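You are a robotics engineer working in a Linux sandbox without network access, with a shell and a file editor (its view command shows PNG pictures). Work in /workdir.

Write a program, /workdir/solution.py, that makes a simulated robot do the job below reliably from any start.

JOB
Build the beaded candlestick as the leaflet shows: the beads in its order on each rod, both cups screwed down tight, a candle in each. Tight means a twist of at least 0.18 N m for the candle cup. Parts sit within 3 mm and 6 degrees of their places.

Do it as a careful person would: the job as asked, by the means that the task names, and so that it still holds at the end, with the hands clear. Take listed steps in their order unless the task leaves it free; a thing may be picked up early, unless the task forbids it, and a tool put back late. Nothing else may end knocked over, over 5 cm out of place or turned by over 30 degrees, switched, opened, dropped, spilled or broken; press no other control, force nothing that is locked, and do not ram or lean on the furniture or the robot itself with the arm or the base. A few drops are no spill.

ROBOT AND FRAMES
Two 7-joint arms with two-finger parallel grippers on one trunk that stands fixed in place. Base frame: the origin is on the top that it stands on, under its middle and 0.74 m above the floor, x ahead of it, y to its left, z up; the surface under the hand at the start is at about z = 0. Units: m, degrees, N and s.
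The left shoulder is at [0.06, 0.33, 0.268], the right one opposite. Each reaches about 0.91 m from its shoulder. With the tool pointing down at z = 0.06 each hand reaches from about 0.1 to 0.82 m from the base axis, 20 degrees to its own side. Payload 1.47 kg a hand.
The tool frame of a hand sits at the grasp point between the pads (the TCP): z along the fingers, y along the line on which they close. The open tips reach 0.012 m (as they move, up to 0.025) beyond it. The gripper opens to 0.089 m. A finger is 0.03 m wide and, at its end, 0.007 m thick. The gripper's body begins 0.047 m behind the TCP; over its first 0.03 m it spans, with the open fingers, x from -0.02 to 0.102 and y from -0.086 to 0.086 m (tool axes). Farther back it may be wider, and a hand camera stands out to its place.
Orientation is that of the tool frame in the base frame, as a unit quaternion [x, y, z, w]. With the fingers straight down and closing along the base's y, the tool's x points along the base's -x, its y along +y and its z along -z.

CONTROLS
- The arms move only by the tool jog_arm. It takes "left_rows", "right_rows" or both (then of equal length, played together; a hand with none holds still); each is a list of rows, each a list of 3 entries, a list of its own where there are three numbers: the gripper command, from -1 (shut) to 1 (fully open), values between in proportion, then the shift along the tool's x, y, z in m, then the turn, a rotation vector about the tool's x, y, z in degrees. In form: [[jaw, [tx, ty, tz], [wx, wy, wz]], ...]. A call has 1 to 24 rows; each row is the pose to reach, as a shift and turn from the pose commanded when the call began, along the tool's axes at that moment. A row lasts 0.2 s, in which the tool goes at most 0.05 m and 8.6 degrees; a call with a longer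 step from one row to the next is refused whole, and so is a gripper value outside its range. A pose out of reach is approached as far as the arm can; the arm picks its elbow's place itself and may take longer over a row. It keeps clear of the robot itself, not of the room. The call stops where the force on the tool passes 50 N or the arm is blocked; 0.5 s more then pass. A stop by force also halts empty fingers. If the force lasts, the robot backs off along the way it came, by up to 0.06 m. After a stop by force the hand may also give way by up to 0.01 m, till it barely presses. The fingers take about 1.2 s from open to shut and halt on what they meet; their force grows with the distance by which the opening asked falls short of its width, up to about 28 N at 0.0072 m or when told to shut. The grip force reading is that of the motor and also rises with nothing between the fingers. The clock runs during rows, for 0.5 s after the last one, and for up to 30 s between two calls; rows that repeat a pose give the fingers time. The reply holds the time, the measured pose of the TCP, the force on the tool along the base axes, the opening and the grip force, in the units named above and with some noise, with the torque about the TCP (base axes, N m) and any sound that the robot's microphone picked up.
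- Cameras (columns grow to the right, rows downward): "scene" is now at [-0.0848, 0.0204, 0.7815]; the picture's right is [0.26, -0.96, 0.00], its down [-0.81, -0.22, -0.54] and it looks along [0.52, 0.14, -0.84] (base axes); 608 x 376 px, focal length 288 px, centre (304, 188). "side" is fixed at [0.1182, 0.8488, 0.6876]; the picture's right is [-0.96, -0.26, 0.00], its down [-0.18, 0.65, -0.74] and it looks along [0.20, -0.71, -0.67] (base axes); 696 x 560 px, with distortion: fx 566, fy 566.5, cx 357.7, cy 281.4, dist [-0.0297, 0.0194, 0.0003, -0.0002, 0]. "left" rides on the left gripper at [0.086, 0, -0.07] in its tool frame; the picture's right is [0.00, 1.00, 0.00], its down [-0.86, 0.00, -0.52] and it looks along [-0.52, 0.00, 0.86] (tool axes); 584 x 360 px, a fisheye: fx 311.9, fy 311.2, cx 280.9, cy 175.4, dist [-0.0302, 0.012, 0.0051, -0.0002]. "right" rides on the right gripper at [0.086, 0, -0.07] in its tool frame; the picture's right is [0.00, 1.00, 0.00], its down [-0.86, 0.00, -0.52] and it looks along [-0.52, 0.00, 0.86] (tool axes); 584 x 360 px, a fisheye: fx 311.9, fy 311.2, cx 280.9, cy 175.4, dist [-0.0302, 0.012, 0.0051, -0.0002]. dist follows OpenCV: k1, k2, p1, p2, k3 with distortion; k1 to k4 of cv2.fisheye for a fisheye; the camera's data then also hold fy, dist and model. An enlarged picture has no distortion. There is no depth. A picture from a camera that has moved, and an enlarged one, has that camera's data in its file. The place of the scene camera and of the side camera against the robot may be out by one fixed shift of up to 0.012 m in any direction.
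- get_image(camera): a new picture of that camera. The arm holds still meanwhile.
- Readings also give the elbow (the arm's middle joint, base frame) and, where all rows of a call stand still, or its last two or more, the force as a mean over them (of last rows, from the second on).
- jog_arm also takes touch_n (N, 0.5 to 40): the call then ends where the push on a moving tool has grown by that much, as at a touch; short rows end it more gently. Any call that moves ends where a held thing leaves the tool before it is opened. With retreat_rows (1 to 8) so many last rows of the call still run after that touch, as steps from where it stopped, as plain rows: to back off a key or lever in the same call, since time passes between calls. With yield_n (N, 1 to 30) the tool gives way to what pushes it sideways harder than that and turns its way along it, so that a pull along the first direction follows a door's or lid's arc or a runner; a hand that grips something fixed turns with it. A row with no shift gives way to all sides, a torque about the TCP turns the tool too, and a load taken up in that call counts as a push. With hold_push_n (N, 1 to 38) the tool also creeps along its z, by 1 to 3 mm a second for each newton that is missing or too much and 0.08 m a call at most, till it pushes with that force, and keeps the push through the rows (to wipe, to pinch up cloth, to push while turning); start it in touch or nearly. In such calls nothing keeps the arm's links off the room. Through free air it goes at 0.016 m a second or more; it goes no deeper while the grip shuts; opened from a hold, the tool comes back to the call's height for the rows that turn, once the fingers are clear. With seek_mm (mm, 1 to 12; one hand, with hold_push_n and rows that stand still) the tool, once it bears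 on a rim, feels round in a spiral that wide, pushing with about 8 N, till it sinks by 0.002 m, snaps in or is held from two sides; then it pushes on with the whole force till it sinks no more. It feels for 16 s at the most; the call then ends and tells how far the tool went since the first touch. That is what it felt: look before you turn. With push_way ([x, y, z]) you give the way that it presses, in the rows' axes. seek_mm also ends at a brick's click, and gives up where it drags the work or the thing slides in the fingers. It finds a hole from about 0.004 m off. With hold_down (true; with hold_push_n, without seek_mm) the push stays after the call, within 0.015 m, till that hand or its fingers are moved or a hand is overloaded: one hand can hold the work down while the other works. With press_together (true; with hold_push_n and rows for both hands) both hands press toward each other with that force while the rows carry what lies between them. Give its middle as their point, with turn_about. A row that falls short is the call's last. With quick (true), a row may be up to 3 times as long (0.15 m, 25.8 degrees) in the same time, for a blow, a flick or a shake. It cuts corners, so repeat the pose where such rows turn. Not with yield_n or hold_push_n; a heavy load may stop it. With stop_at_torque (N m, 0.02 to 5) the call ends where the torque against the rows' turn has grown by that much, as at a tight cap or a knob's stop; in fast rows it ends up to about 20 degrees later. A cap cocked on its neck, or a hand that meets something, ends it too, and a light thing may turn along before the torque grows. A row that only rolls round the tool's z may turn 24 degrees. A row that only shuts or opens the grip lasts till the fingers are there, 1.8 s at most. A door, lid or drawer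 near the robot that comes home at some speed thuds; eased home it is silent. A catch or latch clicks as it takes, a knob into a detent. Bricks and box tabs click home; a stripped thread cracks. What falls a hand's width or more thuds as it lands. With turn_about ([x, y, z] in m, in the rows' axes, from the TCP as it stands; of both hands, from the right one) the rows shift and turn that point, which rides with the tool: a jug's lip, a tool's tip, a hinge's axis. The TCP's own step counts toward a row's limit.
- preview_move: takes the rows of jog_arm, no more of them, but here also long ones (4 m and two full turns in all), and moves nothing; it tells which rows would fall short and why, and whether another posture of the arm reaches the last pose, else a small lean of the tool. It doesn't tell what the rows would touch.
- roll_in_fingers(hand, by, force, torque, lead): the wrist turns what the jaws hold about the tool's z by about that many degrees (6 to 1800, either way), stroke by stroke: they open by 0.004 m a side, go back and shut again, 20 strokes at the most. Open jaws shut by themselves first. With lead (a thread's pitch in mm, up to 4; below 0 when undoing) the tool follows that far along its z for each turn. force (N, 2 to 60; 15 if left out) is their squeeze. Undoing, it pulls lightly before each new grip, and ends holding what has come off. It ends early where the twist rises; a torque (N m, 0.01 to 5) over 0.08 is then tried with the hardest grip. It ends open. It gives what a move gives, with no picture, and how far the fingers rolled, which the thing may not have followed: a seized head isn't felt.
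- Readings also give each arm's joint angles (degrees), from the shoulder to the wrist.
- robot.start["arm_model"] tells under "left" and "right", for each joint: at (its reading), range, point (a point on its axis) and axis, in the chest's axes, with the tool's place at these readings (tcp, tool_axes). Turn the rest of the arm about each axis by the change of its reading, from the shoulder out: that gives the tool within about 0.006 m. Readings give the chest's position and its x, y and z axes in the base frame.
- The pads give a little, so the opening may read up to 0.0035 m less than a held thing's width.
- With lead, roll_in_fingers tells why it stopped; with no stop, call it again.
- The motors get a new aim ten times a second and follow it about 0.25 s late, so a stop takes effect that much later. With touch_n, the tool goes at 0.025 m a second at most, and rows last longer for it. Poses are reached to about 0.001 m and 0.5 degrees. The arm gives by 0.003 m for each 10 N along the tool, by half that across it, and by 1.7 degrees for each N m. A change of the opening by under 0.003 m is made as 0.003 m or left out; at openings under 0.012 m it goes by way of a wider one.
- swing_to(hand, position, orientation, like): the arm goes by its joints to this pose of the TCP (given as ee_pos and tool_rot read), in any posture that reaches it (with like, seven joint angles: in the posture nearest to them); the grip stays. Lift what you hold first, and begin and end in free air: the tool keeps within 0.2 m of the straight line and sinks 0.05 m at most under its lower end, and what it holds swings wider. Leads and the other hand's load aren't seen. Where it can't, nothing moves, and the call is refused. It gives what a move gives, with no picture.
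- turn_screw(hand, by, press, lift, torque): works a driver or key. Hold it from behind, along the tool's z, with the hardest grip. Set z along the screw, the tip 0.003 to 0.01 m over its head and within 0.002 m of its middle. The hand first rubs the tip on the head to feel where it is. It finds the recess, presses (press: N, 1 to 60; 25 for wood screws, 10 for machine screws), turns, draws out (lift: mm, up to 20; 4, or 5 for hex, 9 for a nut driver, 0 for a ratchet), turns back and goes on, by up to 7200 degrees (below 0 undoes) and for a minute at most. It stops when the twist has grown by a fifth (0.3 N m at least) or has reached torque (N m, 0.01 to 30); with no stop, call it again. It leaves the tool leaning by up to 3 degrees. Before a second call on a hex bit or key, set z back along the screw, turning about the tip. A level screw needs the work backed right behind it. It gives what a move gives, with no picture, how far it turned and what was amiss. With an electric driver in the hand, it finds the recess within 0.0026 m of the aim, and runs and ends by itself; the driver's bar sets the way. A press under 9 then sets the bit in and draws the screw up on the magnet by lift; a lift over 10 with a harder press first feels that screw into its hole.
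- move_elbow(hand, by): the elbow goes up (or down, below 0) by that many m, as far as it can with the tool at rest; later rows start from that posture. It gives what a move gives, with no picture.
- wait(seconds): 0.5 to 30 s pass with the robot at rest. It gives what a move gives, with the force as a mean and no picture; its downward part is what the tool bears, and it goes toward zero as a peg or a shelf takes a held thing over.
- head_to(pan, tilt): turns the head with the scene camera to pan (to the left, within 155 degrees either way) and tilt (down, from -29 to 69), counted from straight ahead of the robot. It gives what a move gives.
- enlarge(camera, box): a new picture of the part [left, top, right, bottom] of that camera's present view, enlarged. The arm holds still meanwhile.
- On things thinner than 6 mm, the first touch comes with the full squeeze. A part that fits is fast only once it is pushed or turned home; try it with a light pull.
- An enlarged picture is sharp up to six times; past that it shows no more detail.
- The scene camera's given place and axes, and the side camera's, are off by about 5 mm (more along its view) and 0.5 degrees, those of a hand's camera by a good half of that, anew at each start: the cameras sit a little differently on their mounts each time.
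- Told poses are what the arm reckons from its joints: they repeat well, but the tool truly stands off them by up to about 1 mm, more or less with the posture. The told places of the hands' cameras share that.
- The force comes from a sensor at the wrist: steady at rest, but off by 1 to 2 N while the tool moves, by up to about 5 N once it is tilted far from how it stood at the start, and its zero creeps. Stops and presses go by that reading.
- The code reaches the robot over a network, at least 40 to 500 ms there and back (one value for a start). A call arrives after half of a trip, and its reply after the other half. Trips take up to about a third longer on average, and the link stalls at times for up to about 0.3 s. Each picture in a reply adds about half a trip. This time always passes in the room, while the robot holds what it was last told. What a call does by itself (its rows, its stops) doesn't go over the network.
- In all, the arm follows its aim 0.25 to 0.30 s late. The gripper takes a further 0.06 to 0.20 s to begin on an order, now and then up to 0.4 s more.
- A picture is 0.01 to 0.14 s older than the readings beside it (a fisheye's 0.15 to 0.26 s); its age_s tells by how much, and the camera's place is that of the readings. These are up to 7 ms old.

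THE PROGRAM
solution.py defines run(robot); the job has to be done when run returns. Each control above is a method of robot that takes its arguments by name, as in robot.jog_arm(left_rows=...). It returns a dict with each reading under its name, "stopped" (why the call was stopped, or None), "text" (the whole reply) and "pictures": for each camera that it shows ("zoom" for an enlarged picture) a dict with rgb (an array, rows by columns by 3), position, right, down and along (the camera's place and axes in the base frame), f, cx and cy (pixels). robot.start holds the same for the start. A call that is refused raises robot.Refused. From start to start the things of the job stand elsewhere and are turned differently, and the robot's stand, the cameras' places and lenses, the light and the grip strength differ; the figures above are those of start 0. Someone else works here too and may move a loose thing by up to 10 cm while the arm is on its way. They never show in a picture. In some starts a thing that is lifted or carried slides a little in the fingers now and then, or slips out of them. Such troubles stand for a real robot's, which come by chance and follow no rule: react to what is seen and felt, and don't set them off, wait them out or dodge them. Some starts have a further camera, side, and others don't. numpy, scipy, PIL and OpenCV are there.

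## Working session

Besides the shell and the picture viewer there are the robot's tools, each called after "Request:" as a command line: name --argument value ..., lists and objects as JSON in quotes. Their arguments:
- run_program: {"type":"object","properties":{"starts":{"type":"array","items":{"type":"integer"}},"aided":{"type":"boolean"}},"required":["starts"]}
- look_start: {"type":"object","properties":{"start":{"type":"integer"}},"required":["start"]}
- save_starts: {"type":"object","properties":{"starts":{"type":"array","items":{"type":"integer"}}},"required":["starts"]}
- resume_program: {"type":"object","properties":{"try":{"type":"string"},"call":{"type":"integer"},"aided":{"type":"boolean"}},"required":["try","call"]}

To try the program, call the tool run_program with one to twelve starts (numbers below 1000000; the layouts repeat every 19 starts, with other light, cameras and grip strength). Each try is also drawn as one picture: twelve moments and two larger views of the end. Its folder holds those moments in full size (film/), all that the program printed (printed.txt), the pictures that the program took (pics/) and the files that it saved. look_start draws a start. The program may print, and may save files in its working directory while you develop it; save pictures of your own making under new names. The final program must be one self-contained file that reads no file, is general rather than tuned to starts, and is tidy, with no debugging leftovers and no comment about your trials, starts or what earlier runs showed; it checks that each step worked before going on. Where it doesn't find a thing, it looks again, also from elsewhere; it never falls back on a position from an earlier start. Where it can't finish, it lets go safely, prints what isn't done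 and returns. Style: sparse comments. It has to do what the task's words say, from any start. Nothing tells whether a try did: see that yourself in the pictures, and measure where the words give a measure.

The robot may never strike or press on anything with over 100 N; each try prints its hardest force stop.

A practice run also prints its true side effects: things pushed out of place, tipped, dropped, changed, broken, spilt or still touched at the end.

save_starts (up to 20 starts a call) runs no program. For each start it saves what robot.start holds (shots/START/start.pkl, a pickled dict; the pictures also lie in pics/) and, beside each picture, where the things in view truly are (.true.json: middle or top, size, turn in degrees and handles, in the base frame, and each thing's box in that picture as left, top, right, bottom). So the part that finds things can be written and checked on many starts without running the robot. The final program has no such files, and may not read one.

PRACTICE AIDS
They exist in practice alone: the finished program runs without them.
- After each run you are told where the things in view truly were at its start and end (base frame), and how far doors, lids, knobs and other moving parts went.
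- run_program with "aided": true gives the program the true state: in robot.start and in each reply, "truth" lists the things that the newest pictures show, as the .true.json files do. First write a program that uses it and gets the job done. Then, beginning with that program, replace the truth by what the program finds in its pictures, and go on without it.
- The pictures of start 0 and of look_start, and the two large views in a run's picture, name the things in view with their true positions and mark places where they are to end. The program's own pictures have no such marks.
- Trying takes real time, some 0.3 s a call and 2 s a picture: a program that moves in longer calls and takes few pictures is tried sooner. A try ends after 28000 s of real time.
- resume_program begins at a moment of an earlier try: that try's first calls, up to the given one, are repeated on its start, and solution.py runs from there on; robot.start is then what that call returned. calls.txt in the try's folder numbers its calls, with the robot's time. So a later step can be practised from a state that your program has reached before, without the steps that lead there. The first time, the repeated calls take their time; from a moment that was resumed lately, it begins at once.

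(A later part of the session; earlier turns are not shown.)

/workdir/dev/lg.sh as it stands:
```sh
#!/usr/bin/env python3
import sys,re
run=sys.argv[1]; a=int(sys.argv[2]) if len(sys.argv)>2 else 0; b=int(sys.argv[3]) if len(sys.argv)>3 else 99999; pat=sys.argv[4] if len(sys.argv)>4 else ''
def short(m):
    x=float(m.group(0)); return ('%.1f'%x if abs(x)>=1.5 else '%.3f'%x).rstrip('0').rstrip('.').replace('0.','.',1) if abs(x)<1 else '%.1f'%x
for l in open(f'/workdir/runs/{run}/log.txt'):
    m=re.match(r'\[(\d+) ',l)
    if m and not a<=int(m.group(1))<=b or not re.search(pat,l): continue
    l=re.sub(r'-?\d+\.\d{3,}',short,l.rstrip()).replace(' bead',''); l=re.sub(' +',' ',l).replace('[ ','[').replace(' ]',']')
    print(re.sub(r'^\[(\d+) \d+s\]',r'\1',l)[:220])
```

Request:
run_program --starts '[24,29,33,25,26,27,30,31,32]' --aided true

```text
start 24: the program ran to its end; ended at 2468 s after 946 calls; force stops 0; side effects: none; picture: runs/028_start24/film.png
truly, at the start (base frame, m): candlestick base middle [0.245, 0.08, 0.086], turned 161.0 degrees; spacer bead middle [0.141, 0.278, 0.01], turned 73.0 degrees; round bead middle [0.161, -0.087, 0.021], turned -46.0 degrees; disc bead middle [0.243, 0.354, 0.015], turned -64.0 degrees; barrel bead middle [0.145, -0.136, 0.023], turned -38.0 degrees; disc bead middle [0.298, 0.517, 0.011], turned 93.0 degrees; round bead middle [0.253, -0.268, 0.021], turned -67.0 degrees; small bead middle [0.293, 0.389, 0.019], turned 106.0 degrees; spacer bead middle [0.332, 0.001, 0.006], turned -70.0 degrees; drip dish middle [0.187, 0.468, 0.014], turned -90.0 degrees; beeswax candle middle [0.192, 0.302, 0.047], turned -26.0 degrees; spacer bead middle [0.139, 0.403, 0.01], turned -76.0 degrees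; barrel bead middle [0.147, -0.026, 0.023], turned 93.0 degrees; disc bead middle [0.322, 0.346, 0.015], turned -29.0 degrees; small bead middle [0.164, 0.22, 0.01], turned 8.0 degrees; round bead middle [0.232, 0.229, 0.012], turned 167.0 degrees
truly, at the end (base frame, m): candlestick base middle [0.245, 0.081, 0.086], turned 161.0 degrees; spacer bead middle [0.142, 0.278, 0.006], turned 64.0 degrees; round bead middle [0.292, 0.065, 0.041], turned -125.0 degrees; disc bead middle [0.292, 0.065, 0.099], turned -95.0 degrees; barrel bead middle [0.197, 0.098, 0.043], turned -15.0 degrees; disc bead middle [0.197, 0.097, 0.063], turned 1.0 degrees; round bead middle [0.197, 0.098, 0.1], turned -88.0 degrees; small bead middle [0.198, 0.098, 0.078], turned 73.0 degrees; spacer bead middle [0.198, 0.098, 0.023], turned -62.0 degrees; drip dish middle [0.198, 0.098, 0.129], turned 162.0 degrees; beeswax candle middle [0.3, 0.181, 0.038], turned 34.0 degrees; spacer bead middle [0.198, 0.098, 0.118], turned -160.0 degrees; barrel bead middle [0.292, 0.065, 0.079], turned 81.0 degrees; disc bead middle [0.292, 0.064, 0.059], turned -53.0 degrees; small bead middle [0.292, 0.066, 0.138], turned -30.0 degrees; round bead middle [0.291, 0.065, 0.117], turned 119.0 degrees
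Stopped: the fingers didn't get round the spacer bead
tall rod: not done: spacer bead, dish, cup, candle
short rod: not done: cup, candle
calls 946 t 2467.8 real 1408

start 29: the program ran to its end; ended at 1953 s after 698 calls; force stops 0; side effects: none; picture: runs/028_start29/film.png
truly, at the start (base frame, m): candlestick base middle [0.231, 0.085, 0.086], turned -154.0 degrees; spacer bead middle [0.249, 0.378, 0.015], turned 108.0 degrees; round bead middle [0.16, -0.058, 0.021], turned 25.0 degrees; disc bead middle [0.309, 0.418, 0.015], turned -18.0 degrees; barrel bead middle [0.206, -0.102, 0.023], turned -13.0 degrees; disc bead middle [0.331, 0.329, 0.015], turned -177.0 degrees; round bead middle [0.332, -0.141, 0.021], turned 18.0 degrees; small bead middle [0.314, 0.258, 0.019], turned -6.0 degrees; spacer bead middle [0.304, -0.093, 0.015], turned -41.0 degrees; drip dish middle [0.187, 0.468, 0.014], turned -90.0 degrees; beeswax candle middle [0.204, 0.344, 0.047], turned -75.0 degrees; spacer bead middle [0.293, 0.375, 0.015], turned -122.0 degrees; barrel bead middle [0.245, -0.107, 0.023], turned -90.0 degrees; disc bead middle [0.143, 0.379, 0.011], turned -60.0 degrees; small bead middle [0.172, 0.295, 0.019], turned -67.0 degrees; round bead middle [0.221, 0.163, 0.012], turned 92.0 degrees
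truly, at the end (base frame, m): candlestick base middle [0.233, 0.087, 0.086], turned -151.0 degrees; spacer bead middle [0.277, 0.111, 0.154], turned -40.0 degrees; round bead middle [0.277, 0.11, 0.117], turned 49.0 degrees; disc bead middle [0.277, 0.112, 0.059], turned -103.0 degrees; barrel bead middle [0.189, 0.063, 0.043], turned -28.0 degrees; disc bead middle [0.188, 0.063, 0.063], turned 122.0 degrees; round bead middle [0.189, 0.063, 0.1], turned -25.0 degrees; small bead middle [0.189, 0.063, 0.078], turned -54.0 degrees; spacer bead middle [0.188, 0.063, 0.023], turned -45.0 degrees; drip dish middle [0.188, 0.063, 0.129], turned 143.0 degrees; beeswax candle middle [0.189, 0.063, 0.18], turned -53.0 degrees; spacer bead middle [0.276, 0.111, 0.023], turned -166.0 degrees; barrel bead middle [0.277, 0.11, 0.079], turned -86.0 degrees; disc bead middle [0.277, 0.111, 0.099], turned -35.0 degrees; small bead middle [0.277, 0.111, 0.138], turned -160.0 degrees; round bead middle [0.276, 0.111, 0.041], turned 102.0 degrees
tall rod: done
short rod: done
calls 698 t 1953.3 real 1656

start 33: the program ran to its end; ended at 2678 s after 1233 calls; force stops 0; side effects: none; picture: runs/028_start33/film.png
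truly, at the start (base frame, m): candlestick base middle [0.216, 0.155, 0.086], turned 121.0 degrees; spacer bead middle [0.264, 0.383, 0.015], turned 76.0 degrees; round bead middle [0.285, -0.027, 0.021], turned -45.0 degrees; disc bead middle [0.347, 0.468, 0.015], turned 125.0 degrees; barrel bead middle [0.206, -0.051, 0.023], turned 43.0 degrees; disc bead middle [0.31, 0.401, 0.015], turned -176.0 degrees; round bead middle [0.337, -0.258, 0.013], turned 4.0 degrees; small bead middle [0.348, 0.307, 0.019], turned 101.0 degrees; spacer bead middle [0.367, -0.054, 0.015], turned -37.0 degrees; drip dish middle [0.2, 0.568, 0.011], turned -164.0 degrees; beeswax candle middle [0.357, 0.55, 0.047], turned 176.0 degrees; spacer bead middle [0.42, 0.545, 0.006], turned -27.0 degrees; barrel bead middle [0.275, -0.098, 0.023], turned 7.0 degrees; disc bead middle [0.364, 0.364, 0.015], turned -146.0 degrees; small bead middle [0.15, 0.308, 0.011], turned 108.0 degrees; round bead middle [0.26, 0.284, 0.012], turned -48.0 degrees
truly, at the end (base frame, m): candlestick base middle [0.396, 0.011, 0.09], turned 104.0 degrees; spacer bead middle [0.39, 0.06, 0.122], turned -8.0 degrees; round bead middle [0.402, -0.039, 0.046], turned -58.0 degrees; disc bead middle [0.404, -0.038, 0.063], turned 72.0 degrees; barrel bead middle [0.408, -0.038, 0.083], turned 93.0 degrees; disc bead middle [0.38, 0.058, 0.068], turned -91.0 degrees; round bead middle [0.387, 0.06, 0.104], turned -8.0 degrees; small bead middle [0.383, 0.059, 0.083], turned 163.0 degrees; spacer bead middle [0.42, -0.035, 0.157], turned -5.0 degrees; drip dish middle [0.406, 0.03, 0.021], turned -125.0 degrees; beeswax candle middle [0.357, 0.55, 0.047], turned 176.0 degrees; spacer bead middle [0.373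, 0.056, 0.028], turned -177.0 degrees; barrel bead middle [0.377, 0.057, 0.048], turned -9.0 degrees; disc bead middle [0.411, -0.037, 0.103], turned -164.0 degrees; small bead middle [0.417, -0.035, 0.142], turned 37.0 degrees; round bead middle [0.414, -0.036, 0.121], turned -23.0 degrees
Stopped: the rod isn't where it was
tall rod: not done: dish, cup, candle
short rod: not done: cup, candle
calls 1233 t 2677.4 real 1986

start 25: the program ran to its end; ended at 2055 s after 752 calls; force stops 0; side effects: none; picture: runs/028_start25/film.png
truly, at the start (base frame, m): candlestick base middle [0.216, 0.16, 0.086], turned -134.0 degrees; spacer bead middle [0.175, 0.39, 0.006], turned -164.0 degrees; round bead middle [0.3, -0.044, 0.021], turned -29.0 degrees; disc bead middle [0.267, 0.436, 0.015], turned -54.0 degrees; barrel bead middle [0.246, -0.088, 0.023], turned -96.0 degrees; disc bead middle [0.342, 0.402, 0.015], turned -5.0 degrees; round bead middle [0.438, -0.164, 0.012], turned -85.0 degrees; small bead middle [0.339, 0.32, 0.019], turned 158.0 degrees; spacer bead middle [0.302, -0.187, 0.015], turned -81.0 degrees; drip dish middle [0.211, 0.543, 0.014], turned 140.0 degrees; beeswax candle middle [0.361, 0.518, 0.047], turned -90.0 degrees; spacer bead middle [0.282, 0.491, 0.015], turned 12.0 degrees; barrel bead middle [0.182, -0.05, 0.011], turned -98.0 degrees; disc bead middle [0.397, 0.433, 0.011], turned -92.0 degrees; small bead middle [0.192, 0.283, 0.01], turned -134.0 degrees; round bead middle [0.248, 0.286, 0.012], turned 169.0 degrees
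truly, at the end (base frame, m): candlestick base middle [0.217, 0.168, 0.086], turned -134.0 degrees; spacer bead middle [0.252, 0.204, 0.154], turned -140.0 degrees; round bead middle [0.252, 0.204, 0.117], turned -42.0 degrees; disc bead middle [0.253, 0.204, 0.059], turned -111.0 degrees; barrel bead middle [0.183, 0.132, 0.043], turned 178.0 degrees; disc bead middle [0.183, 0.131, 0.063], turned -82.0 degrees; round bead middle [0.183, 0.132, 0.1], turned 159.0 degrees; small bead middle [0.183, 0.132, 0.078], turned 125.0 degrees; spacer bead middle [0.252, 0.204, 0.023], turned -36.0 degrees; drip dish middle [0.182, 0.131, 0.129], turned 54.0 degrees; beeswax candle middle [0.182, 0.131, 0.18], turned -130.0 degrees; spacer bead middle [0.183, 0.132, 0.023], turned -79.0 degrees; barrel bead middle [0.251, 0.204, 0.079], turned 58.0 degrees; disc bead middle [0.252, 0.204, 0.099], turned 90.0 degrees; small bead middle [0.252, 0.204, 0.138], turned -143.0 degrees; round bead middle [0.252, 0.203, 0.041], turned 118.0 degrees
tall rod: done
short rod: done
calls 752 t 2055.0 real 1857

start 26: the program ran to its end; ended at 2295 s after 829 calls; force stops 0; side effects: none; picture: runs/028_start26/film.png
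truly, at the start (base frame, m): candlestick base middle [0.237, 0.167, 0.086], turned 165.0 degrees; spacer bead middle [0.192, 0.421, 0.015], turned -176.0 degrees; round bead middle [0.185, 0.0, 0.021], turned -90.0 degrees; disc bead middle [0.354, 0.497, 0.006], turned -160.0 degrees; barrel bead middle [0.172, -0.088, 0.023], turned 101.0 degrees; disc bead middle [0.282, 0.452, 0.015], turned -80.0 degrees; round bead middle [0.36, -0.093, 0.014], turned 174.0 degrees; small bead middle [0.314, 0.339, 0.019], turned -52.0 degrees; spacer bead middle [0.291, 0.025, 0.015], turned 160.0 degrees; drip dish middle [0.187, 0.518, 0.014], turned -90.0 degrees; beeswax candle middle [0.287, 0.397, 0.047], turned 152.0 degrees; spacer bead middle [0.32, 0.59, 0.006], turned -87.0 degrees; barrel bead middle [0.228, 0.007, 0.023], turned -106.0 degrees; disc bead middle [0.139, 0.455, 0.012], turned 90.0 degrees; small bead middle [0.168, 0.301, 0.019], turned 174.0 degrees; round bead middle [0.249, 0.301, 0.021], turned -49.0 degrees
truly, at the end (base frame, m): candlestick base middle [0.237, 0.166, 0.086], turned 165.0 degrees; spacer bead middle [0.285, 0.152, 0.154], turned 153.0 degrees; round bead middle [0.188, 0.178, 0.1], turned -145.0 degrees; disc bead middle [0.188, 0.179, 0.063], turned 143.0 degrees; barrel bead middle [0.188, 0.178, 0.043], turned 172.0 degrees; disc bead middle [0.286, 0.152, 0.099], turned -135.0 degrees; round bead middle [0.285, 0.152, 0.117], turned -126.0 degrees; small bead middle [0.188, 0.179, 0.078], turned -23.0 degrees; spacer bead middle [0.189, 0.178, 0.023], turned 172.0 degrees; drip dish middle [0.188, 0.178, 0.129], turned 161.0 degrees; beeswax candle middle [0.188, 0.179, 0.18], turned 87.0 degrees; spacer bead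 middle [0.285, 0.152, 0.023], turned -152.0 degrees; barrel bead middle [0.285, 0.152, 0.079], turned -59.0 degrees; disc bead middle [0.285, 0.153, 0.059], turned 29.0 degrees; small bead middle [0.285, 0.152, 0.138], turned -151.0 degrees; round bead middle [0.285, 0.153, 0.041], turned -75.0 degrees
tall rod: done
short rod: done
calls 829 t 2295.0 real 1878

start 27: the program ran to its end; ended at 2109 s after 670 calls; force stops 0; side effects: none; picture: runs/028_start27/film.png
truly, at the start (base frame, m): candlestick base middle [0.395, 0.154, 0.086], turned -173.0 degrees; spacer bead middle [0.291, 0.461, 0.01], turned -165.0 degrees; round bead middle [0.318, -0.011, 0.021], turned -40.0 degrees; disc bead middle [0.292, 0.308, 0.011], turned 119.0 degrees; barrel bead middle [0.324, -0.064, 0.023], turned 58.0 degrees; disc bead middle [0.426, 0.441, 0.015], turned -51.0 degrees; round bead middle [0.514, -0.125, 0.013], turned 119.0 degrees; small bead middle [0.382, 0.384, 0.019], turned 135.0 degrees; spacer bead middle [0.293, 0.039, 0.006], turned 90.0 degrees; drip dish middle [0.337, 0.518, 0.014], turned -90.0 degrees; beeswax candle middle [0.37, 0.439, 0.047], turned -160.0 degrees; spacer bead middle [0.434, 0.399, 0.015], turned -10.0 degrees; barrel bead middle [0.37, -0.068, 0.023], turned 168.0 degrees; disc bead middle [0.497, 0.474, 0.011], turned -172.0 degrees; small bead middle [0.335, 0.33, 0.019], turned -90.0 degrees; round bead middle [0.384, 0.311, 0.021], turned -9.0 degrees
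truly, at the end (base frame, m): candlestick base middle [0.394, 0.152, 0.086], turned -174.0 degrees; spacer bead middle [0.444, 0.157, 0.023], turned 76.0 degrees; round bead middle [0.344, 0.146, 0.1], turned -9.0 degrees; disc bead middle [0.444, 0.158, 0.059], turned -167.0 degrees; barrel bead middle [0.444, 0.157, 0.079], turned 55.0 degrees; disc bead middle [0.344, 0.146, 0.063], turned -109.0 degrees; round bead middle [0.443, 0.157, 0.041], turned -85.0 degrees; small bead middle [0.443, 0.157, 0.138], turned 85.0 degrees; spacer bead middle [0.444, 0.158, 0.154], turned 117.0 degrees; drip dish middle [0.443, 0.158, 0.165], turned -95.0 degrees; beeswax candle middle [0.344, 0.146, 0.18], turned 144.0 degrees; spacer bead middle [0.344, 0.147, 0.023], turned -61.0 degrees; barrel bead middle [0.344, 0.146, 0.043], turned 136.0 degrees; disc bead middle [0.444, 0.158, 0.099], turned 65.0 degrees; small bead middle [0.344, 0.146, 0.078], turned -89.0 degrees; round bead middle [0.444, 0.157, 0.117], turned -4.0 degrees
tall rod: done
short rod: done
calls 670 t 2109.0 real 1697

start 30: the program ran to its end; ended at 2909 s after 1106 calls; force stops 0; side effects: none; picture: runs/028_start30/film.png
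truly, at the start (base frame, m): candlestick base middle [0.341, 0.145, 0.086], turned 36.0 degrees; spacer bead middle [0.32, 0.382, 0.015], turned 5.0 degrees; round bead middle [0.283, -0.049, 0.021], turned -88.0 degrees; disc bead middle [0.433, 0.333, 0.015], turned -16.0 degrees; barrel bead middle [0.287, -0.163, 0.023], turned -88.0 degrees; disc bead middle [0.239, 0.333, 0.012], turned 82.0 degrees; round bead middle [0.369, -0.184, 0.021], turned -70.0 degrees; small bead middle [0.434, 0.378, 0.019], turned 18.0 degrees; spacer bead middle [0.425, -0.099, 0.015], turned -121.0 degrees; drip dish middle [0.259, 0.41, 0.014], turned -130.0 degrees; beeswax candle middle [0.401, 0.5, 0.047], turned -2.0 degrees; spacer bead middle [0.387, 0.439, 0.015], turned 112.0 degrees; barrel bead middle [0.368, -0.093, 0.023], turned -164.0 degrees; disc bead middle [0.38, 0.34, 0.015], turned 170.0 degrees; small bead middle [0.285, 0.28, 0.019], turned -90.0 degrees; round bead middle [0.345, 0.28, 0.021], turned -90.0 degrees
truly, at the end (base frame, m): candlestick base middle [0.345, 0.149, 0.086], turned 36.0 degrees; spacer bead middle [0.386, 0.178, 0.023], turned 0.0 degrees; round bead middle [0.305, 0.12, 0.041], turned -150.0 degrees; disc bead middle [0.386, 0.178, 0.063], turned -20.0 degrees; barrel bead middle [0.305, 0.121, 0.079], turned -65.0 degrees; disc bead middle [0.305, 0.12, 0.099], turned -135.0 degrees; round bead middle [0.304, 0.12, 0.117], turned 167.0 degrees; small bead middle [0.305, 0.12, 0.138], turned -30.0 degrees; spacer bead middle [0.305, 0.121, 0.154], turned -105.0 degrees; drip dish middle [0.305, 0.12, 0.165], turned 148.0 degrees; beeswax candle middle [0.304, 0.121, 0.216], turned -68.0 degrees; spacer bead middle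 [0.386, 0.178, 0.118], turned 92.0 degrees; barrel bead middle [0.386, 0.178, 0.043], turned -168.0 degrees; disc bead middle [0.304, 0.12, 0.059], turned 118.0 degrees; small bead middle [0.386, 0.179, 0.078], turned -86.0 degrees; round bead middle [0.386, 0.179, 0.1], turned -92.0 degrees
tall rod: done
short rod: done
calls 1106 t 2908.9 real 2618

start 31: the program ran to its end; ended at 2076 s after 661 calls; force stops 0; side effects: none; picture: runs/028_start31/film.png
truly, at the start (base frame, m): candlestick base middle [0.33, 0.14, 0.086], turned 44.0 degrees; spacer bead middle [0.366, 0.545, 0.015], turned -171.0 degrees; round bead middle [0.285, -0.012, 0.021], turned -89.0 degrees; disc bead middle [0.446, 0.472, 0.011], turned -39.0 degrees; barrel bead middle [0.354, -0.101, 0.023], turned 96.0 degrees; disc bead middle [0.242, 0.383, 0.011], turned -38.0 degrees; round bead middle [0.405, -0.087, 0.021], turned 150.0 degrees; small bead middle [0.285, 0.387, 0.019], turned 10.0 degrees; spacer bead middle [0.364, -0.149, 0.015], turned 85.0 degrees; drip dish middle [0.287, 0.518, 0.014], turned -90.0 degrees; beeswax candle middle [0.425, 0.381, 0.047], turned -17.0 degrees; spacer bead middle [0.238, 0.444, 0.009], turned -103.0 degrees; barrel bead middle [0.292, -0.086, 0.023], turned 161.0 degrees; disc bead middle [0.375, 0.45, 0.015], turned -42.0 degrees; small bead middle [0.354, 0.345, 0.019], turned 167.0 degrees; round bead middle [0.383, 0.261, 0.012], turned 72.0 degrees
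truly, at the end (base frame, m): candlestick base middle [0.333, 0.142, 0.086], turned 44.0 degrees; spacer bead middle [0.298, 0.107, 0.154], turned 122.0 degrees; round bead middle [0.369, 0.176, 0.1], turned -165.0 degrees; disc bead middle [0.298, 0.107, 0.099], turned -153.0 degrees; barrel bead middle [0.37, 0.177, 0.043], turned 78.0 degrees; disc bead middle [0.297, 0.107, 0.059], turned 171.0 degrees; round bead middle [0.298, 0.107, 0.041], turned 59.0 degrees; small bead middle [0.37, 0.177, 0.078], turned -53.0 degrees; spacer bead middle [0.37, 0.176, 0.118], turned 129.0 degrees; drip dish middle [0.37, 0.177, 0.129], turned 180.0 degrees; beeswax candle middle [0.37, 0.176, 0.18], turned -52.0 degrees; spacer bead middle [0.298, 0.107, 0.023], turned -23.0 degrees; barrel bead middle [0.298, 0.107, 0.079], turned 94.0 degrees; disc bead middle [0.37, 0.177, 0.063], turned -92.0 degrees; small bead middle [0.298, 0.107, 0.138], turned 128.0 degrees; round bead middle [0.298, 0.108, 0.117], turned 39.0 degrees
tall rod: done
short rod: done
calls 661 t 2075.9 real 1628

start 32: the program ran to its end; ended at 2254 s after 973 calls; force stops 0; side effects: none; picture: runs/028_start32/film.png
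truly, at the start (base frame, m): candlestick base middle [0.216, 0.163, 0.086], turned -57.0 degrees; spacer bead middle [0.26, 0.459, 0.015], turned 116.0 degrees; round bead middle [0.205, -0.091, 0.021], turned -158.0 degrees; disc bead middle [0.397, 0.43, 0.011], turned 122.0 degrees; barrel bead middle [0.306, -0.065, 0.023], turned -106.0 degrees; disc bead middle [0.189, 0.378, 0.012], turned 109.0 degrees; round bead middle [0.415, -0.106, 0.013], turned 84.0 degrees; small bead middle [0.351, 0.369, 0.019], turned -156.0 degrees; spacer bead middle [0.385, -0.06, 0.015], turned 166.0 degrees; drip dish middle [0.203, 0.534, 0.014], turned 70.0 degrees; beeswax candle middle [0.348, 0.461, 0.047], turned 175.0 degrees; spacer bead middle [0.333, 0.271, 0.006], turned -86.0 degrees; barrel bead middle [0.254, -0.072, 0.023], turned -126.0 degrees; disc bead middle [0.295, 0.387, 0.015], turned -90.0 degrees; small bead middle [0.326, 0.133, 0.01], turned -84.0 degrees; round bead middle [0.211, 0.274, 0.013], turned 2.0 degrees
truly, at the end (base frame, m): candlestick base middle [0.215, 0.164, 0.086], turned -57.0 degrees; spacer bead middle [0.188, 0.206, 0.023], turned 30.0 degrees; round bead middle [0.188, 0.206, 0.041], turned 105.0 degrees; disc bead middle [0.188, 0.206, 0.059], turned -26.0 degrees; barrel bead middle [0.242, 0.122, 0.043], turned -24.0 degrees; disc bead middle [0.188, 0.205, 0.099], turned 86.0 degrees; round bead middle [0.415, -0.106, 0.013], turned 84.0 degrees; small bead middle [0.322, 0.366, 0.019], turned -156.0 degrees; spacer bead middle [0.385, -0.06, 0.015], turned 166.0 degrees; drip dish middle [0.203, 0.534, 0.014], turned 70.0 degrees; beeswax candle middle [0.348, 0.461, 0.047], turned 175.0 degrees; spacer bead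 middle [0.243, 0.121, 0.023], turned -129.0 degrees; barrel bead middle [0.189, 0.206, 0.079], turned 151.0 degrees; disc bead middle [0.242, 0.122, 0.063], turned -168.0 degrees; small bead middle [0.242, 0.122, 0.078], turned -69.0 degrees; round bead middle [0.211, 0.274, 0.013], turned 2.0 degrees
Stopped: the disc bead isn't where it was
tall rod: not done: disc bead, round bead, small bead, spacer bead, dish, cup, candle
short rod: not done: round bead, spacer bead, dish, cup, candle
calls 973 t 2254.1 real 1535
```

```bash
cd /workdir/dev; for s in 24 29 33 25 26 27 30 31 32; do echo == $s; ./lg.sh 028_start$s 0 9999 "TROUBLE|shift|TEXT|REFUSED" | cut -c1-120 | awk '{n=$1; $1=""; if ($0==p) printf ",%s", n; else printf "\n%s %s", $0, n; p=$0}' | sed 's/TROUBLE//' ; echo; done
```

```text
== 24

  the spacer lies otherwise than it seemed 74,82
 REFUSED swing_to it found no way there; nothing moved 101,103,159
  a candle was moved to get at it 462
 shift [.305 .281 .009] None [0.1 0.7 0.1] 511
  a board was moved to get at a part 512
  the fingers didn't get round the spacer 562,615,626,636
 shift [.327 .285 .009] None [0.2 1.1 -0.4] 683
  a board was moved to get at a part 684
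  the fingers didn't get round the spacer 736,746,800,811,822,882,892,903
== 29

 shift [.305 .394 .009] None [-0.8 0.2 -0.3] 265
  a board was moved to get at a part 266
== 33

  the disc can't be lowered as it is held 198
  the round lies otherwise than it seemed 297
  a small was moved to get at it 395
  the cup didn't go on 546,568
  the rod isn't where it was 574
 TEXT heard: thud 575
  the rod isn't where it was 624
  the cup didn't go on 703
  the rod isn't where it was 711
  the cup can't go on as it is held 755
  the cup didn't stay on 870
  the rod isn't where it was 891,941
  the cup can't go on as it is held 980
  the rod isn't where it was 1040,1088,1137,1186
== 25

  the barrel lies otherwise than it seemed 214
 REFUSED swing_to it found no way there; nothing moved 308,464
  a cup was moved to get at it 550
 REFUSED swing_to it found no way there; nothing moved 602
  the rod isn't where it was 695
== 26

 REFUSED swing_to it found no way there; nothing moved 5,7
  the swing went astray: None 66
  no clear way for the arm 235
 REFUSED swing_to it found no way there; nothing moved 318,321
  the round lies otherwise than it seemed 345
  the swing went astray: None 410
 REFUSED swing_to it found no way there; nothing moved 506,508
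  the swing went astray: None 540,551
 REFUSED swing_to it found no way there; nothing moved 591,669
  a cup was moved to get at it 676
== 27

  the cup can't be lowered as it is held 436
 TEXT stopped in row 2 (left hand): the held thing left the tool; the commanded pose is now the measured one 493
  the dish slipped out of the fingers 493
== 30

  the disc isn't where it was 161,208,356,401,454
  the disc lies otherwise than it seemed 500
  the disc isn't where it was 507,551,596,640,684
 REFUSED swing_to it found no way there; nothing moved 794,796
== 31

 REFUSED swing_to it found no way there; nothing moved 126
== 32

 REFUSED swing_to it found no way there; nothing moved 120,228
  the small isn't where it was 253
  the disc can't be lowered as it is held 340
  the disc didn't stay on 400
  the disc isn't where it was 407,453,501
  no disc is to be seen 542
  no disc can be gripped 583
  no disc is to be seen 620
  the disc isn't where it was 664,712
  no disc is to be seen 756
  the disc isn't where it was 798,846
  no disc is to be seen 886
  the disc isn't where it was 935
```

```bash
cd /workdir/dev && ./lg.sh 028_start33 500 625; cat tr.py
```

```text
503 held across -0.0 along -0.0 turn 0 0.67 vs 0.67
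503 aim hold [-3.8 .032 20.4] [-.001 -.001 -1.] 0.67 mouth [.242 .114 .173] [.727 .431 .614] 0.71
505 held across -0.0 along -0.0 turn 0 0.66 vs 0.66
505 aim hold [-3.8 -.021 20.4] [.004 0 -1.] 0.66 mouth [.242 .114 .172] [1.1 .479 -.079] 0.78
508 enter False [-.17 .348 7.7] [-0.1 -0.1 0.]
509 lower False [-.27 .248 22.4] [0.1 0.2 0.1] fall .002
513 confirm [-.498 .405 -.398] 0.50 0.76
513 grasp cup right at [.304 -.188 .027] [0. 0. 1.] cost 0.21 z [0. .766 -.643] True
521 seen cup [.303 -.187 .025] [0. 0. 1.] d [-.458 .644 -1.1] edges 0.54 colour 0.76
523 down [-.207 .119 .597] [0.3 0.3 -0.7] hold [-.009 0. .013] [.766 0. -.643]
524 grip .027 [-0.1 0.6 -0.6]
528 held across -0.9 along -0.0 turn 0 0.61 vs 0.61
528 aim hold [-10.4 -.077 12.8] [.764 .001 -.645] 0.61 mouth [.19 .199 .136] [-1.3 .014 .15] 0.50
530 held across -0.9 along -1.7 turn 0 0.61 vs 0.61
530 aim hold [-9.1 -.03 11.6] [.765 .002 -.644] 0.61 mouth [.189 .199 .135] [-1.6 .392 -1.3] 0.68
532 held across -1.0 along -1.8 turn 0 0.59 vs 0.59
532 aim hold [-9.1 .057 11.5] [.768 -.004 -.64] 0.59 mouth [.189 .199 .135] [-1.6 .325 -.901] 0.54
535 enter True [-.236 -.581 .465] [0.4 -0.1 0.9]
536 lean [0.8 -1.7 6.7]
539 enter True [.818 .422 .358] [0.1 0.5 1.]
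540 lean [-2.2 0.1 7.3]
543 enter True [.519 .734 .454] [-0.2 -0.1 1.2]
544 lean [-1. -2.6 7.3]
546 TROUBLE the cup didn't go on
550 held across -1.0 along -0.0 turn 0 0.62 vs 0.62
550 aim hold [-10.5 .059 12.7] [.768 -.005 -.64] 0.62 mouth [.188 .198 .136] [-1.1 -1.3 .122] 0.49
552 held across -1.0 along -1.6 turn 0 0.66 vs 0.66
552 aim hold [-9.3 -.019 11.6] [.768 -.003 -.641] 0.66 mouth [.187 .199 .134] [-1.9 -.544 -1.8] 0.63
554 held across -1.0 along -1.6 turn 1 0.59 vs 0.59
554 aim hold [-9.3 .11 11.6] [.77 -.008 -.638] 0.59 mouth [.187 .199 .135] [-2.0 -.202 -1.1] 0.55
557 enter True [-0.24 -.047 .476] [-0.4 -0.8 0.6]
558 lean [-1.3 -3.3 6.9]
561 enter True [1.9 .476 .405] [-0.8 -0.3 0.6]
562 lean [-3.5 1.4 6.6]
565 enter False [1.6 .093 .157] [-1.6 -1. 5.4]
566 lean [-1.4 -1. 5.5]
568 TROUBLE the cup didn't go on
572 held across 0.0 along -0.0 turn 15 0.66 vs 0.41
572 aim hold [-9.8 .053 13.5] [.576 -.013 -.818] 0.66 mouth [.192 .199 .136] [4.6 .172 -.086] 0.23
574 held across 0.1 along -0.0 turn 15 0.61 vs 0.28
574 aim hold [-9.8 .058 13.5] [.57 -.015 -.821] 0.61 mouth [.187 .199 .136] [-.121 .174 -.025] 0.01
574 TROUBLE the rod isn't where it was
575 TEXT heard: thud
618 survey tips [array([.47, -.129, .172]), array([.566, -.157, .136])] 4 weak []
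622 held across -3.6 along 0.0 turn 0 0.22 vs 0.22
622 aim hold [-12.2 .092 10.8] [.768 .006 -.64] 0.22 mouth [.559 -.161 .136] [-6.8 -5.0 -.015] 0.22
624 held across -4.9 along 4.4 turn 5 0.26 vs 0.15
624 aim hold [-16.4 -.128 12.6] [.822 .005 -.57] 0.26 mouth [.57 -.148 .136] [3.7 8.2 -.002] 0.14
624 TROUBLE the rod isn't where it was
"""tr.py run from to hand name: truth of the named thing nearest the hand, per call"""
import sys; sys.path.insert(0,'/workdir/dev')
from src import *
run,a,b,hand,name=sys.argv[1],int(sys.argv[2]),int(sys.argv[3]),sys.argv[4],sys.argv[5]
C=calls(run); last=None
for i in range(a,b+1):
    n,k,r=C[i]
    if hand+'_ee_pos' not in r: continue
    p=np.array(r[hand+'_ee_pos']); R=Rotation.from_quat(r[hand+'_tool_rot']).as_matrix()
    T=[t for t in r.get('truth',[]) if name in t['name']]; B=[t for t in r.get('truth',[]) if 'base' in t['name']]
    s='%d %s p %s F %s w %.1f'%(i,n[:5],np.round(p*1000,1),r[hand+'_contact_force'],1000*r[hand+'_gripper_width'])
    if T:
        t=min(T,key=lambda t:np.linalg.norm(t['centre']-p)); s+=' | %s tilt %s loc %s'%(t['centre'],t['tilt'],np.round((t['centre']-p)@R*1000))
    if B: s+=' | B %s %s %s'%(B[0]['centre'][:2],B[0]['yaw'],B[0]['tilt'])
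    if r.get('stopped'): s+=' STOP'
    print(' '.join(s.split()).replace(' 0.',' .').replace('[0.','[.').replace('-0.','-.').replace('[ ','['))
```

View /workdir/runs/028_start33/film.png

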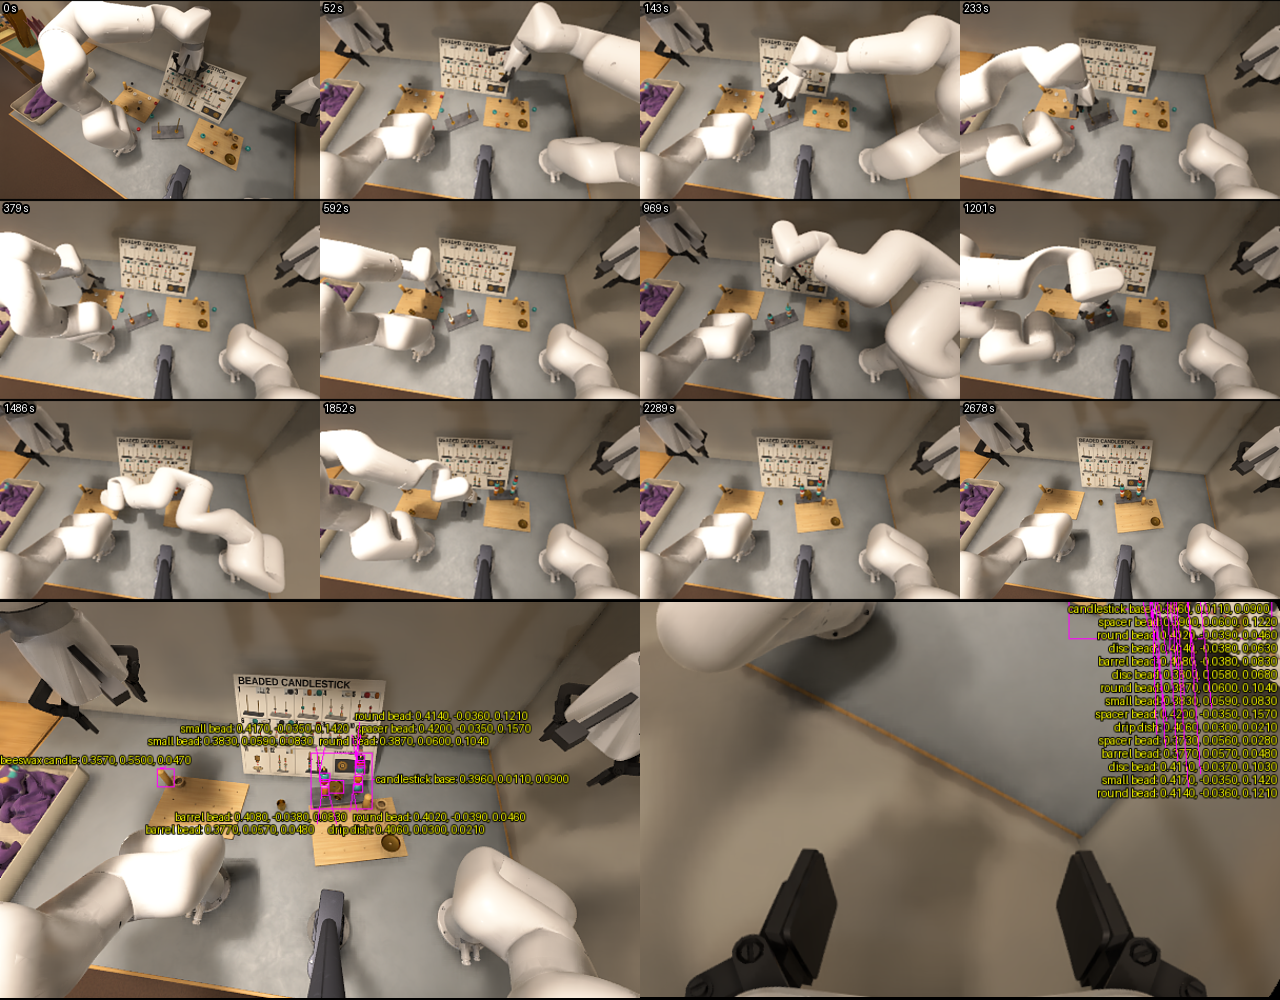

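```bash
cd /workdir/dev && python3 tr.py 028_start33 526 578 right dish
```

```text
526 swing p [195.4 196. 230.9] F [.6, .6, -1.6] w 26.9 | [.19, .199, .129] tilt 0 loc [-74. -. 70.] | B [.216, .156] 121.0 0
527 jog_a p [226.8 164.1 230.3] F [.5, .8, -1.6] w 26.9 | [.19, .199, .129] tilt 0 loc [-45. 8. 103.] | B [.216, .156] 121.0 0
529 jog_a p [170.4 220. 210.3] F [.5, .5, -1.3] w 26.9 | [.19, .199, .129] tilt 0 loc [-80. -6. 31.] | B [.216, .156] 121.0 0
531 jog_a p [236.9 238.9 189.8] F [.7, .7, -1.4] w 26.9 | [.19, .199, .129] tilt 0 loc [-37. -59. 51.] | B [.216, .156] 121.0 0
533 jog_a p [191.8 196.7 186.7] F [.7, .6, -1.5] w 26.9 | [.19, .199, .129] tilt 0 loc [-42. 1. 39.] | B [.216, .156] 121.0 0
534 jog_a p [192. 196.9 175.9] F [.5, .5, -1.3] w 26.9 | [.19, .199, .129] tilt 0 loc [-34. 1. 32.] | B [.216, .156] 121.0 0
535 jog_a p [191.9 197.9 166.6] F [.9, .4, -.4] w 26.9 | [.19, .199, .129] tilt 0 loc [-27. -. 26.] | B [.215, .157] 121.0 0 STOP
536 jog_a p [191.9 197.9 166.6] F [1.3, -1.2, 5.4] w 26.9 | [.19, .199, .129] tilt 0 loc [-27. -. 26.] | B [.215, .157] 121.0 0
537 jog_a p [191.6 197.2 171.7] F [.3, .3, -1.0] w 26.9 | [.188, .199, .129] tilt 0 loc [-30. -. 30.] | B [.214, .156] 122.0 0
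538 jog_a p [191.3 196.6 171.3] F [.7, .6, -1.5] w 26.9 | [.188, .199, .129] tilt 0 loc [-30. . 30.] | B [.214, .156] 122.0 0
539 jog_a p [191. 197. 166.7] F [.6, 1.0, -.3] w 26.9 | [.188, .199, .129] tilt 0 loc [-27. . 27.] | B [.215, .156] 121.0 0 STOP
540 jog_a p [191.1 197. 166.7] F [-1.7, .6, 6.0] w 26.9 | [.188, .199, .129] tilt 0 loc [-27. . 27.] | B [.215, .156] 121.0 0
541 jog_a p [191.3 196.5 171.7] F [.6, .6, -1.1] w 26.9 | [.188, .198, .129] tilt 0 loc [-31. -. 30.] | B [.214, .155] 122.0 0
542 jog_a p [191.6 196.2 171.4] F [.6, .7, -1.3] w 26.9 | [.188, .198, .129] tilt 0 loc [-30. -. 30.] | B [.214, .155] 122.0 0
543 jog_a p [191.3 196.6 166.6] F [.3, .4, -.1] w 26.9 | [.189, .198, .129] tilt 0 loc [-27. . 26.] | B [.215, .155] 121.0 0 STOP
544 jog_a p [191.4 196.6 166.6] F [-.5, -2.1, 6.0] w 26.9 | [.189, .198, .129] tilt 0 loc [-27. -. 26.] | B [.215, .155] 121.0 0
545 jog_a p [191.4 196.8 171.6] F [.4, .3, -1.6] w 26.9 | [.188, .198, .129] tilt 0 loc [-31. -1. 30.] | B [.214, .155] 122.0 0
546 jog_a p [190.4 195.6 171.1] F [.6, .8, -1.6] w 26.9 | [.188, .198, .129] tilt 0 loc [-30. 1. 29.] | B [.214, .155] 122.0 0
547 jog_a p [190.5 195.5 237.8] F [.7, .7, -1.5] w 26.9 | [.188, .198, .129] tilt 0 loc [-81. 1. 72.] | B [.214, .155] 122.0 0
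548 swing p [191.6 197.3 229.2] F [.7, .7, -1.3] w 26.9 | [.188, .198, .129] tilt 0 loc [-75. -1. 67.] | B [.214, .155] 122.0 0
549 jog_a p [224.3 164.5 229. ] F [.5, .9, -1.4] w 26.9 | [.188, .198, .129] tilt 0 loc [-46. 7. 102.] | B [.214, .155] 122.0 0
551 jog_a p [169. 221. 208.5] F [.9, .7, -1.2] w 26.9 | [.188, .198, .129] tilt 0 loc [-80. -8. 29.] | B [.214, .155] 122.0 0
553 jog_a p [234.6 239.9 187.6] F [.8, .8, -1.5] w 26.9 | [.188, .198, .129] tilt 0 loc [-36. -61. 49.] | B [.214, .155] 122.0 0
555 jog_a p [189.6 197.3 186.8] F [.9, .6, -1.4] w 26.9 | [.188, .198, .129] tilt 0 loc [-43. -. 38.] | B [.214, .155] 122.0 0
556 jog_a p [189.9 197.3 176.1] F [.5, .6, -1.4] w 26.9 | [.188, .198, .129] tilt 0 loc [-35. -. 32.] | B [.214, .155] 122.0 0
557 jog_a p [190. 197.1 166.6] F [.1, -.2, -.8] w 26.9 | [.187, .198, .129] tilt 0 loc [-27. -1. 26.] | B [.214, .156] 122.0 0 STOP
558 jog_a p [190.1 197.3 166.6] F [-.8, -2.7, 5.5] w 26.9 | [.187, .198, .129] tilt 0 loc [-27. -1. 26.] | B [.214, .156] 122.0 0
559 jog_a p [189.5 197.2 169.1] F [.8, .5, -8.3] w 26.9 | [.187, .198, .131] tilt 1 loc [-28. -. 26.] | B [.213, .157] 122.0 1
560 jog_a p [188.3 196.7 169.9] F [1.1, .5, -8.4] w 26.9 | [.185, .198, .132] tilt 1 loc [-27. -1. 27.] | B [.211, .157] 122.0 1
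561 jog_a p [187.6 196.8 166.7] F [-.3, .3, -.8] w 26.9 | [.185, .198, .129] tilt 0 loc [-27. -. 26.] | B [.212, .156] 123.0 0 STOP
562 jog_a p [188.1 196.7 166.7] F [-3.0, 2.0, 5.2] w 26.9 | [.185, .198, .129] tilt 0 loc [-27. -. 26.] | B [.212, .156] 123.0 0
563 jog_a p [188.9 195.6 169.4] F [1.1, .3, -8.8] w 26.9 | [.186, .197, .131] tilt 1 loc [-28. -. 27.] | B [.212, .156] 123.0 1
564 jog_a p [188.6 196.2 170. ] F [.7, .3, -8.5] w 26.9 | [.186, .197, .132] tilt 1 loc [-28. -. 26.] | B [.212, .156] 123.0 1
565 jog_a p [188.4 196.9 166.9] F [-1.1, -.4, 4.0] w 26.9 | [.186, .198, .129] tilt 0 loc [-28. -. 26.] | B [.213, .156] 123.0 0
566 jog_a p [188.4 196.9 166.9] F [-.9, -.4, 4.1] w 26.9 | [.186, .198, .129] tilt 0 loc [-28. -. 26.] | B [.213, .156] 123.0 0
567 jog_a p [189.5 195.7 169.3] F [.8, .7, -8.3] w 26.9 | [.186, .197, .131] tilt 1 loc [-28. -. 27.] | B [.213, .156] 123.0 1
568 jog_a p [187.4 196. 169.2] F [.9, 1.1, -7.7] w 26.9 | [.184, .197, .131] tilt 1 loc [-28. -1. 27.] | B [.211, .156] 124.0 1
569 jog_a p [189. 194.7 237.9] F [.6, .6, -9.7] w 26.9 | [.181, .2, .2] tilt 15 loc [-23. . 31.] | B [.201, .167] 126.0 14
570 swing p [189.7 197.6 229. ] F [.8, .9, -9.3] w 26.9 | [.182, .202, .191] tilt 14 loc [-24. -. 31.] | B [.203, .17] 127.0 14
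571 jog_a p [221.8 164.7 229.1] F [.8, .7, -9.6] w 26.9 | [.214, .17, .191] tilt 16 loc [-23. . 32.] | B [.234, .139] 129.0 15
573 jog_a p [243. 250.1 229.1] F [.9, .9, -9.6] w 26.9 | [.235, .255, .191] tilt 16 loc [-23. -. 32.] | B [.257, .226] 131.0 16
575 swing p [307.7 -38. 428.9] F [.7, .8, -1.5] w 26.1 | [.442, -.027, .026] tilt 12 loc [227. -66. 353.] | B [.424, -.07] 102.0 7
576 swing p [343.8 -255.4 416.1] F [.9, .9, -1.8] w 26.1 | [.442, -.027, .025] tilt 6 loc [279. 214. 302.] | B [.424, -.07] 102.0 7
577 swing p [259.9 -349.5 420.1] F [.6, .9, -1.3] w 26.1 | [.441, -.027, .025] tilt 5 loc [189. 318. 395.] | B [.423, -.07] 102.0 7
578 swing p [260.2 -349.4 420. ] F [.8, .7, -1.3] w 26.1 | [.441, -.027, .025] tilt 5 loc [189. 317. 395.] | B [.423, -.07] 102.0 7
```

```bash
cd /workdir/dev && cat > t46.py <<'E'
import glob,re,sys,numpy as np
num=lambda s:[float(x) for x in re.findall(r'-?\d+\.?\d*(?:e-?\d+)?',s)]
for f in sorted(sum([glob.glob(f'/workdir/runs/{p}*/log.txt') for p in sys.argv[1:]],[])):
    kind=None; out=''
    for l in open(f):
        m=re.match(r'\[(\d+) \d+s\] (\w+) (.*)',l)
        if not m: continue
        if m[2]=='grasp': kind=m[3].split()[0]
        if kind!='cup': continue
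        if m[2]=='held': al=num(m[3])[1]
        if m[2]=='aim': v=num(m[3]); dz=v[12]; ax=v[3]
        if m[2]=='enter': v=num(m[3]); out+='\n  %s al %.1f dz %.1f ax %.2f off %.1f F %.1f'%(m[1],al,dz,ax,v[2],v[5])
        if m[2]=='confirm': out+=' conf %.1f'%num(m[3])[2]
        if m[2]=='cup' and 'again' not in l: out+=' cup %.1f'%num(m[3])[2]
        if m[2]=='rolled': out+=' r%d'%num(m[3])[1]
    if out: print(f.split('/')[-2],out)
E
python3 t46.py 021 023 026 028 | grep -v "^0" | cut -c1-100
```

```text
  438 al 0.1 dz 0.0 ax 0.76 off 2.0 F 1.0 conf 0.2 cup -0.4 r1060 r1960 r2191
  516 al 1.1 dz 1.6 ax 1.00 off 3.4 F 0.7 conf 0.2 cup -0.3 r1080 r1970 r2176
  535 al -0.6 dz -0.2 ax 1.00 off 2.6 F 1.4 conf -0.1 cup -0.5 r1080 r2040 r2331
  736 al 1.8 dz 0.7 ax 0.98 off 1.5 F 1.1 conf 0.2 cup -0.9 r1080 r2010 r2143
  558 al -1.0 dz 0.1 ax 0.98 off 3.7 F 1.7 conf -0.0 cup -1.0 r1080 r2040 r2172
  749 al -0.6 dz -0.6 ax 0.76 off 2.3 F 1.1 conf -0.1 cup -0.4 r1080 r2030 r2162
  606 al -0.8 dz 0.1 ax 0.98 off 2.9 F 3.0 conf 0.0 cup -0.8 r1080 r2010 r2192
  748 al -0.6 dz 1.0 ax 0.77 off 3.1 F 1.1 conf 0.3 cup -0.3 r1060 r1960 r2166
  676 al 0.1 dz 0.3 ax 0.76 off 2.8 F 0.2 conf -0.1 conf -0.8 cup -0.8 r1080 r2030 r2163
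  758 al -0.6 dz 0.4 ax 0.70 off 3.0 F 0.9 conf -0.2 cup 0.1 r1040 r1950 r2186
  486 al -1.3 dz -0.2 ax 0.77 off 3.8 F 1.0 conf -0.2 cup -0.3 r1050 r1950 r2181
  585 al 0.6 dz 0.2 ax 1.00 off 2.5 F 1.5 conf -0.1 cup -0.6 r1050 r1950 r2182
  542 al 1.1 dz 0.4 ax 0.77 off 1.7 F 1.2 conf -0.1 cup 0.2 cup -0.5 r1060 r1960 r2194
  704 al 2.2 dz -0.2 ax 0.95 off 0.2 F 1.3
  708 al 2.2 dz -0.2 ax 0.95 off 0.1 F 1.5
  712 al 2.2 dz -0.2 ax 0.95 off 0.1 F 1.5
  724 al 4.0 dz 0.2 ax 0.93 off -1.4 F 1.3
  727 al 4.0 dz 0.2 ax 0.93 off -0.1 F 1.3
  731 al 4.0 dz 0.2 ax 0.93 off -0.2 F 0.5
  794 al 5.1 dz -0.1 ax 0.79 off -3.2 F 0.9
  797 al 5.1 dz -0.1 ax 0.79 off 0.1 F 0.9
  801 al 5.1 dz -0.1 ax 0.79 off 0.0 F 1.0
  873 al -0.2 dz 0.1 ax 0.77 off 2.6 F 0.5 conf -0.4 conf -1.0 cup -0.5 r1080 r2020 r2203
  479 al -0.0 dz -1.0 ax 0.99 off 1.9 F 1.2 conf -0.3 cup 0.0 r1040 r1940 r2198
  617 al -0.8 dz -0.2 ax 0.95 off 3.3 F 1.2 conf -0.1 cup -0.3 r1080 r2040 r2173
  645 al -0.5 dz 0.5 ax 0.77 off 3.3 F 2.1 conf -0.1 cup -1.0 r1080 r2010 r2192
  849 al -0.2 dz 0.4 ax 0.77 off 3.0 F 1.1 conf -0.3 cup -1.3 r1070 r1960 r2191
  606 al 0.2 dz 0.4 ax 1.00 off 2.7 F 0.7 conf 0.2 cup -0.9 r1080 r2010 r2142
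  746 al -0.2 dz 0.1 ax 0.98 off 2.6 F 0.8 conf -0.1 cup -0.8 r1080 r2040 r2165
  557 al -0.7 dz -0.1 ax 0.77 off 2.5 F 0.9 conf 0.1 conf -0.4 cup -0.5 r1080 r2030 r2168
  639 al -0.4 dz 0.1 ax 0.64 off 2.2 F 3.3 conf -0.2 cup -0.3 r1040 r1950 r2186
  473 al 0.0 dz -0.8 ax 0.98 off 1.9 F 1.5 conf -0.7 cup -1.1 r1080 r2020 r2153
  612 al -0.0 dz 0.5 ax 0.94 off 3.5 F 0.8 conf -0.3 cup -1.1 r1080 r2030 r2212
  518 al 0.0 dz -0.2 ax 1.00 off 2.1 F 1.2 conf -0.4 cup -0.7 cup -0.6 cup -0.6 r1070 r1970 r2175
  737 al -0.0 dz -0.3 ax 1.00 off 2.6 F 1.2 conf -0.3 cup -0.7 r1050 r1950 r2206
  445 al -0.0 dz -0.5 ax 0.87 off 2.4 F 0.6 conf -0.3 cup 0.4 r1060 r1960 r2191
  574 al 0.0 dz -0.3 ax 0.97 off 1.5 F 0.8 conf -0.6 cup 0.9 r1070 r1970 r2176
  515 al -0.0 dz -0.3 ax 0.79 off 2.8 F 1.0 conf -0.1 cup 0.1 r1040 r1950 r2181
  605 al 0.0 dz 0.2 ax 1.00 off 2.5 F 1.1 conf -0.4 cup -1.1 r1080 r2010 r2192
  937 al 0.0 dz 0.2 ax 0.76 off 2.4 F 3.4 conf 0.1 cup -1.6 r1060 r2000 r2183
  1018 al 0.0 dz -1.0 ax 0.98 off 2.0 F 1.0 conf -0.9 cup -1.0 r1080 r2020 r2153
  479 al -0.0 dz -0.2 ax 0.78 off 2.6 F 1.1 conf -0.2 cup -0.5 r1080 r1960 r2192
  568 al 0.0 dz -0.5 ax 1.00 off 1.6 F 1.2 conf -0.1 cup 0.3 r1050 r1950 r2181
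  535 al -1.8 dz -0.9 ax 0.77 off 0.5 F 0.9
  539 al -1.8 dz -0.9 ax 0.77 off 0.4 F 1.0
  543 al -1.8 dz -0.9 ax 0.77 off 0.5 F 1.2
  557 al -1.6 dz -1.1 ax 0.77 off 0.5 F 0.6
  561 al -1.6 dz -1.1 ax 0.77 off 0.4 F 0.6
  565 al -1.6 dz -1.1 ax 0.77 off 0.2 F 5.4
  693 al -2.9 dz -1.0 ax 0.99 off -15.0 F 0.9
  696 al -2.9 dz -1.0 ax 0.99 off 0.7 F 1.6
  700 al -2.9 dz -1.0 ax 0.99 off 1.1 F 1.1
  822 al -0.0 dz 1.2 ax 0.78 off 4.2 F 0.0 conf 0.1 conf -0.0 conf 0.2
```

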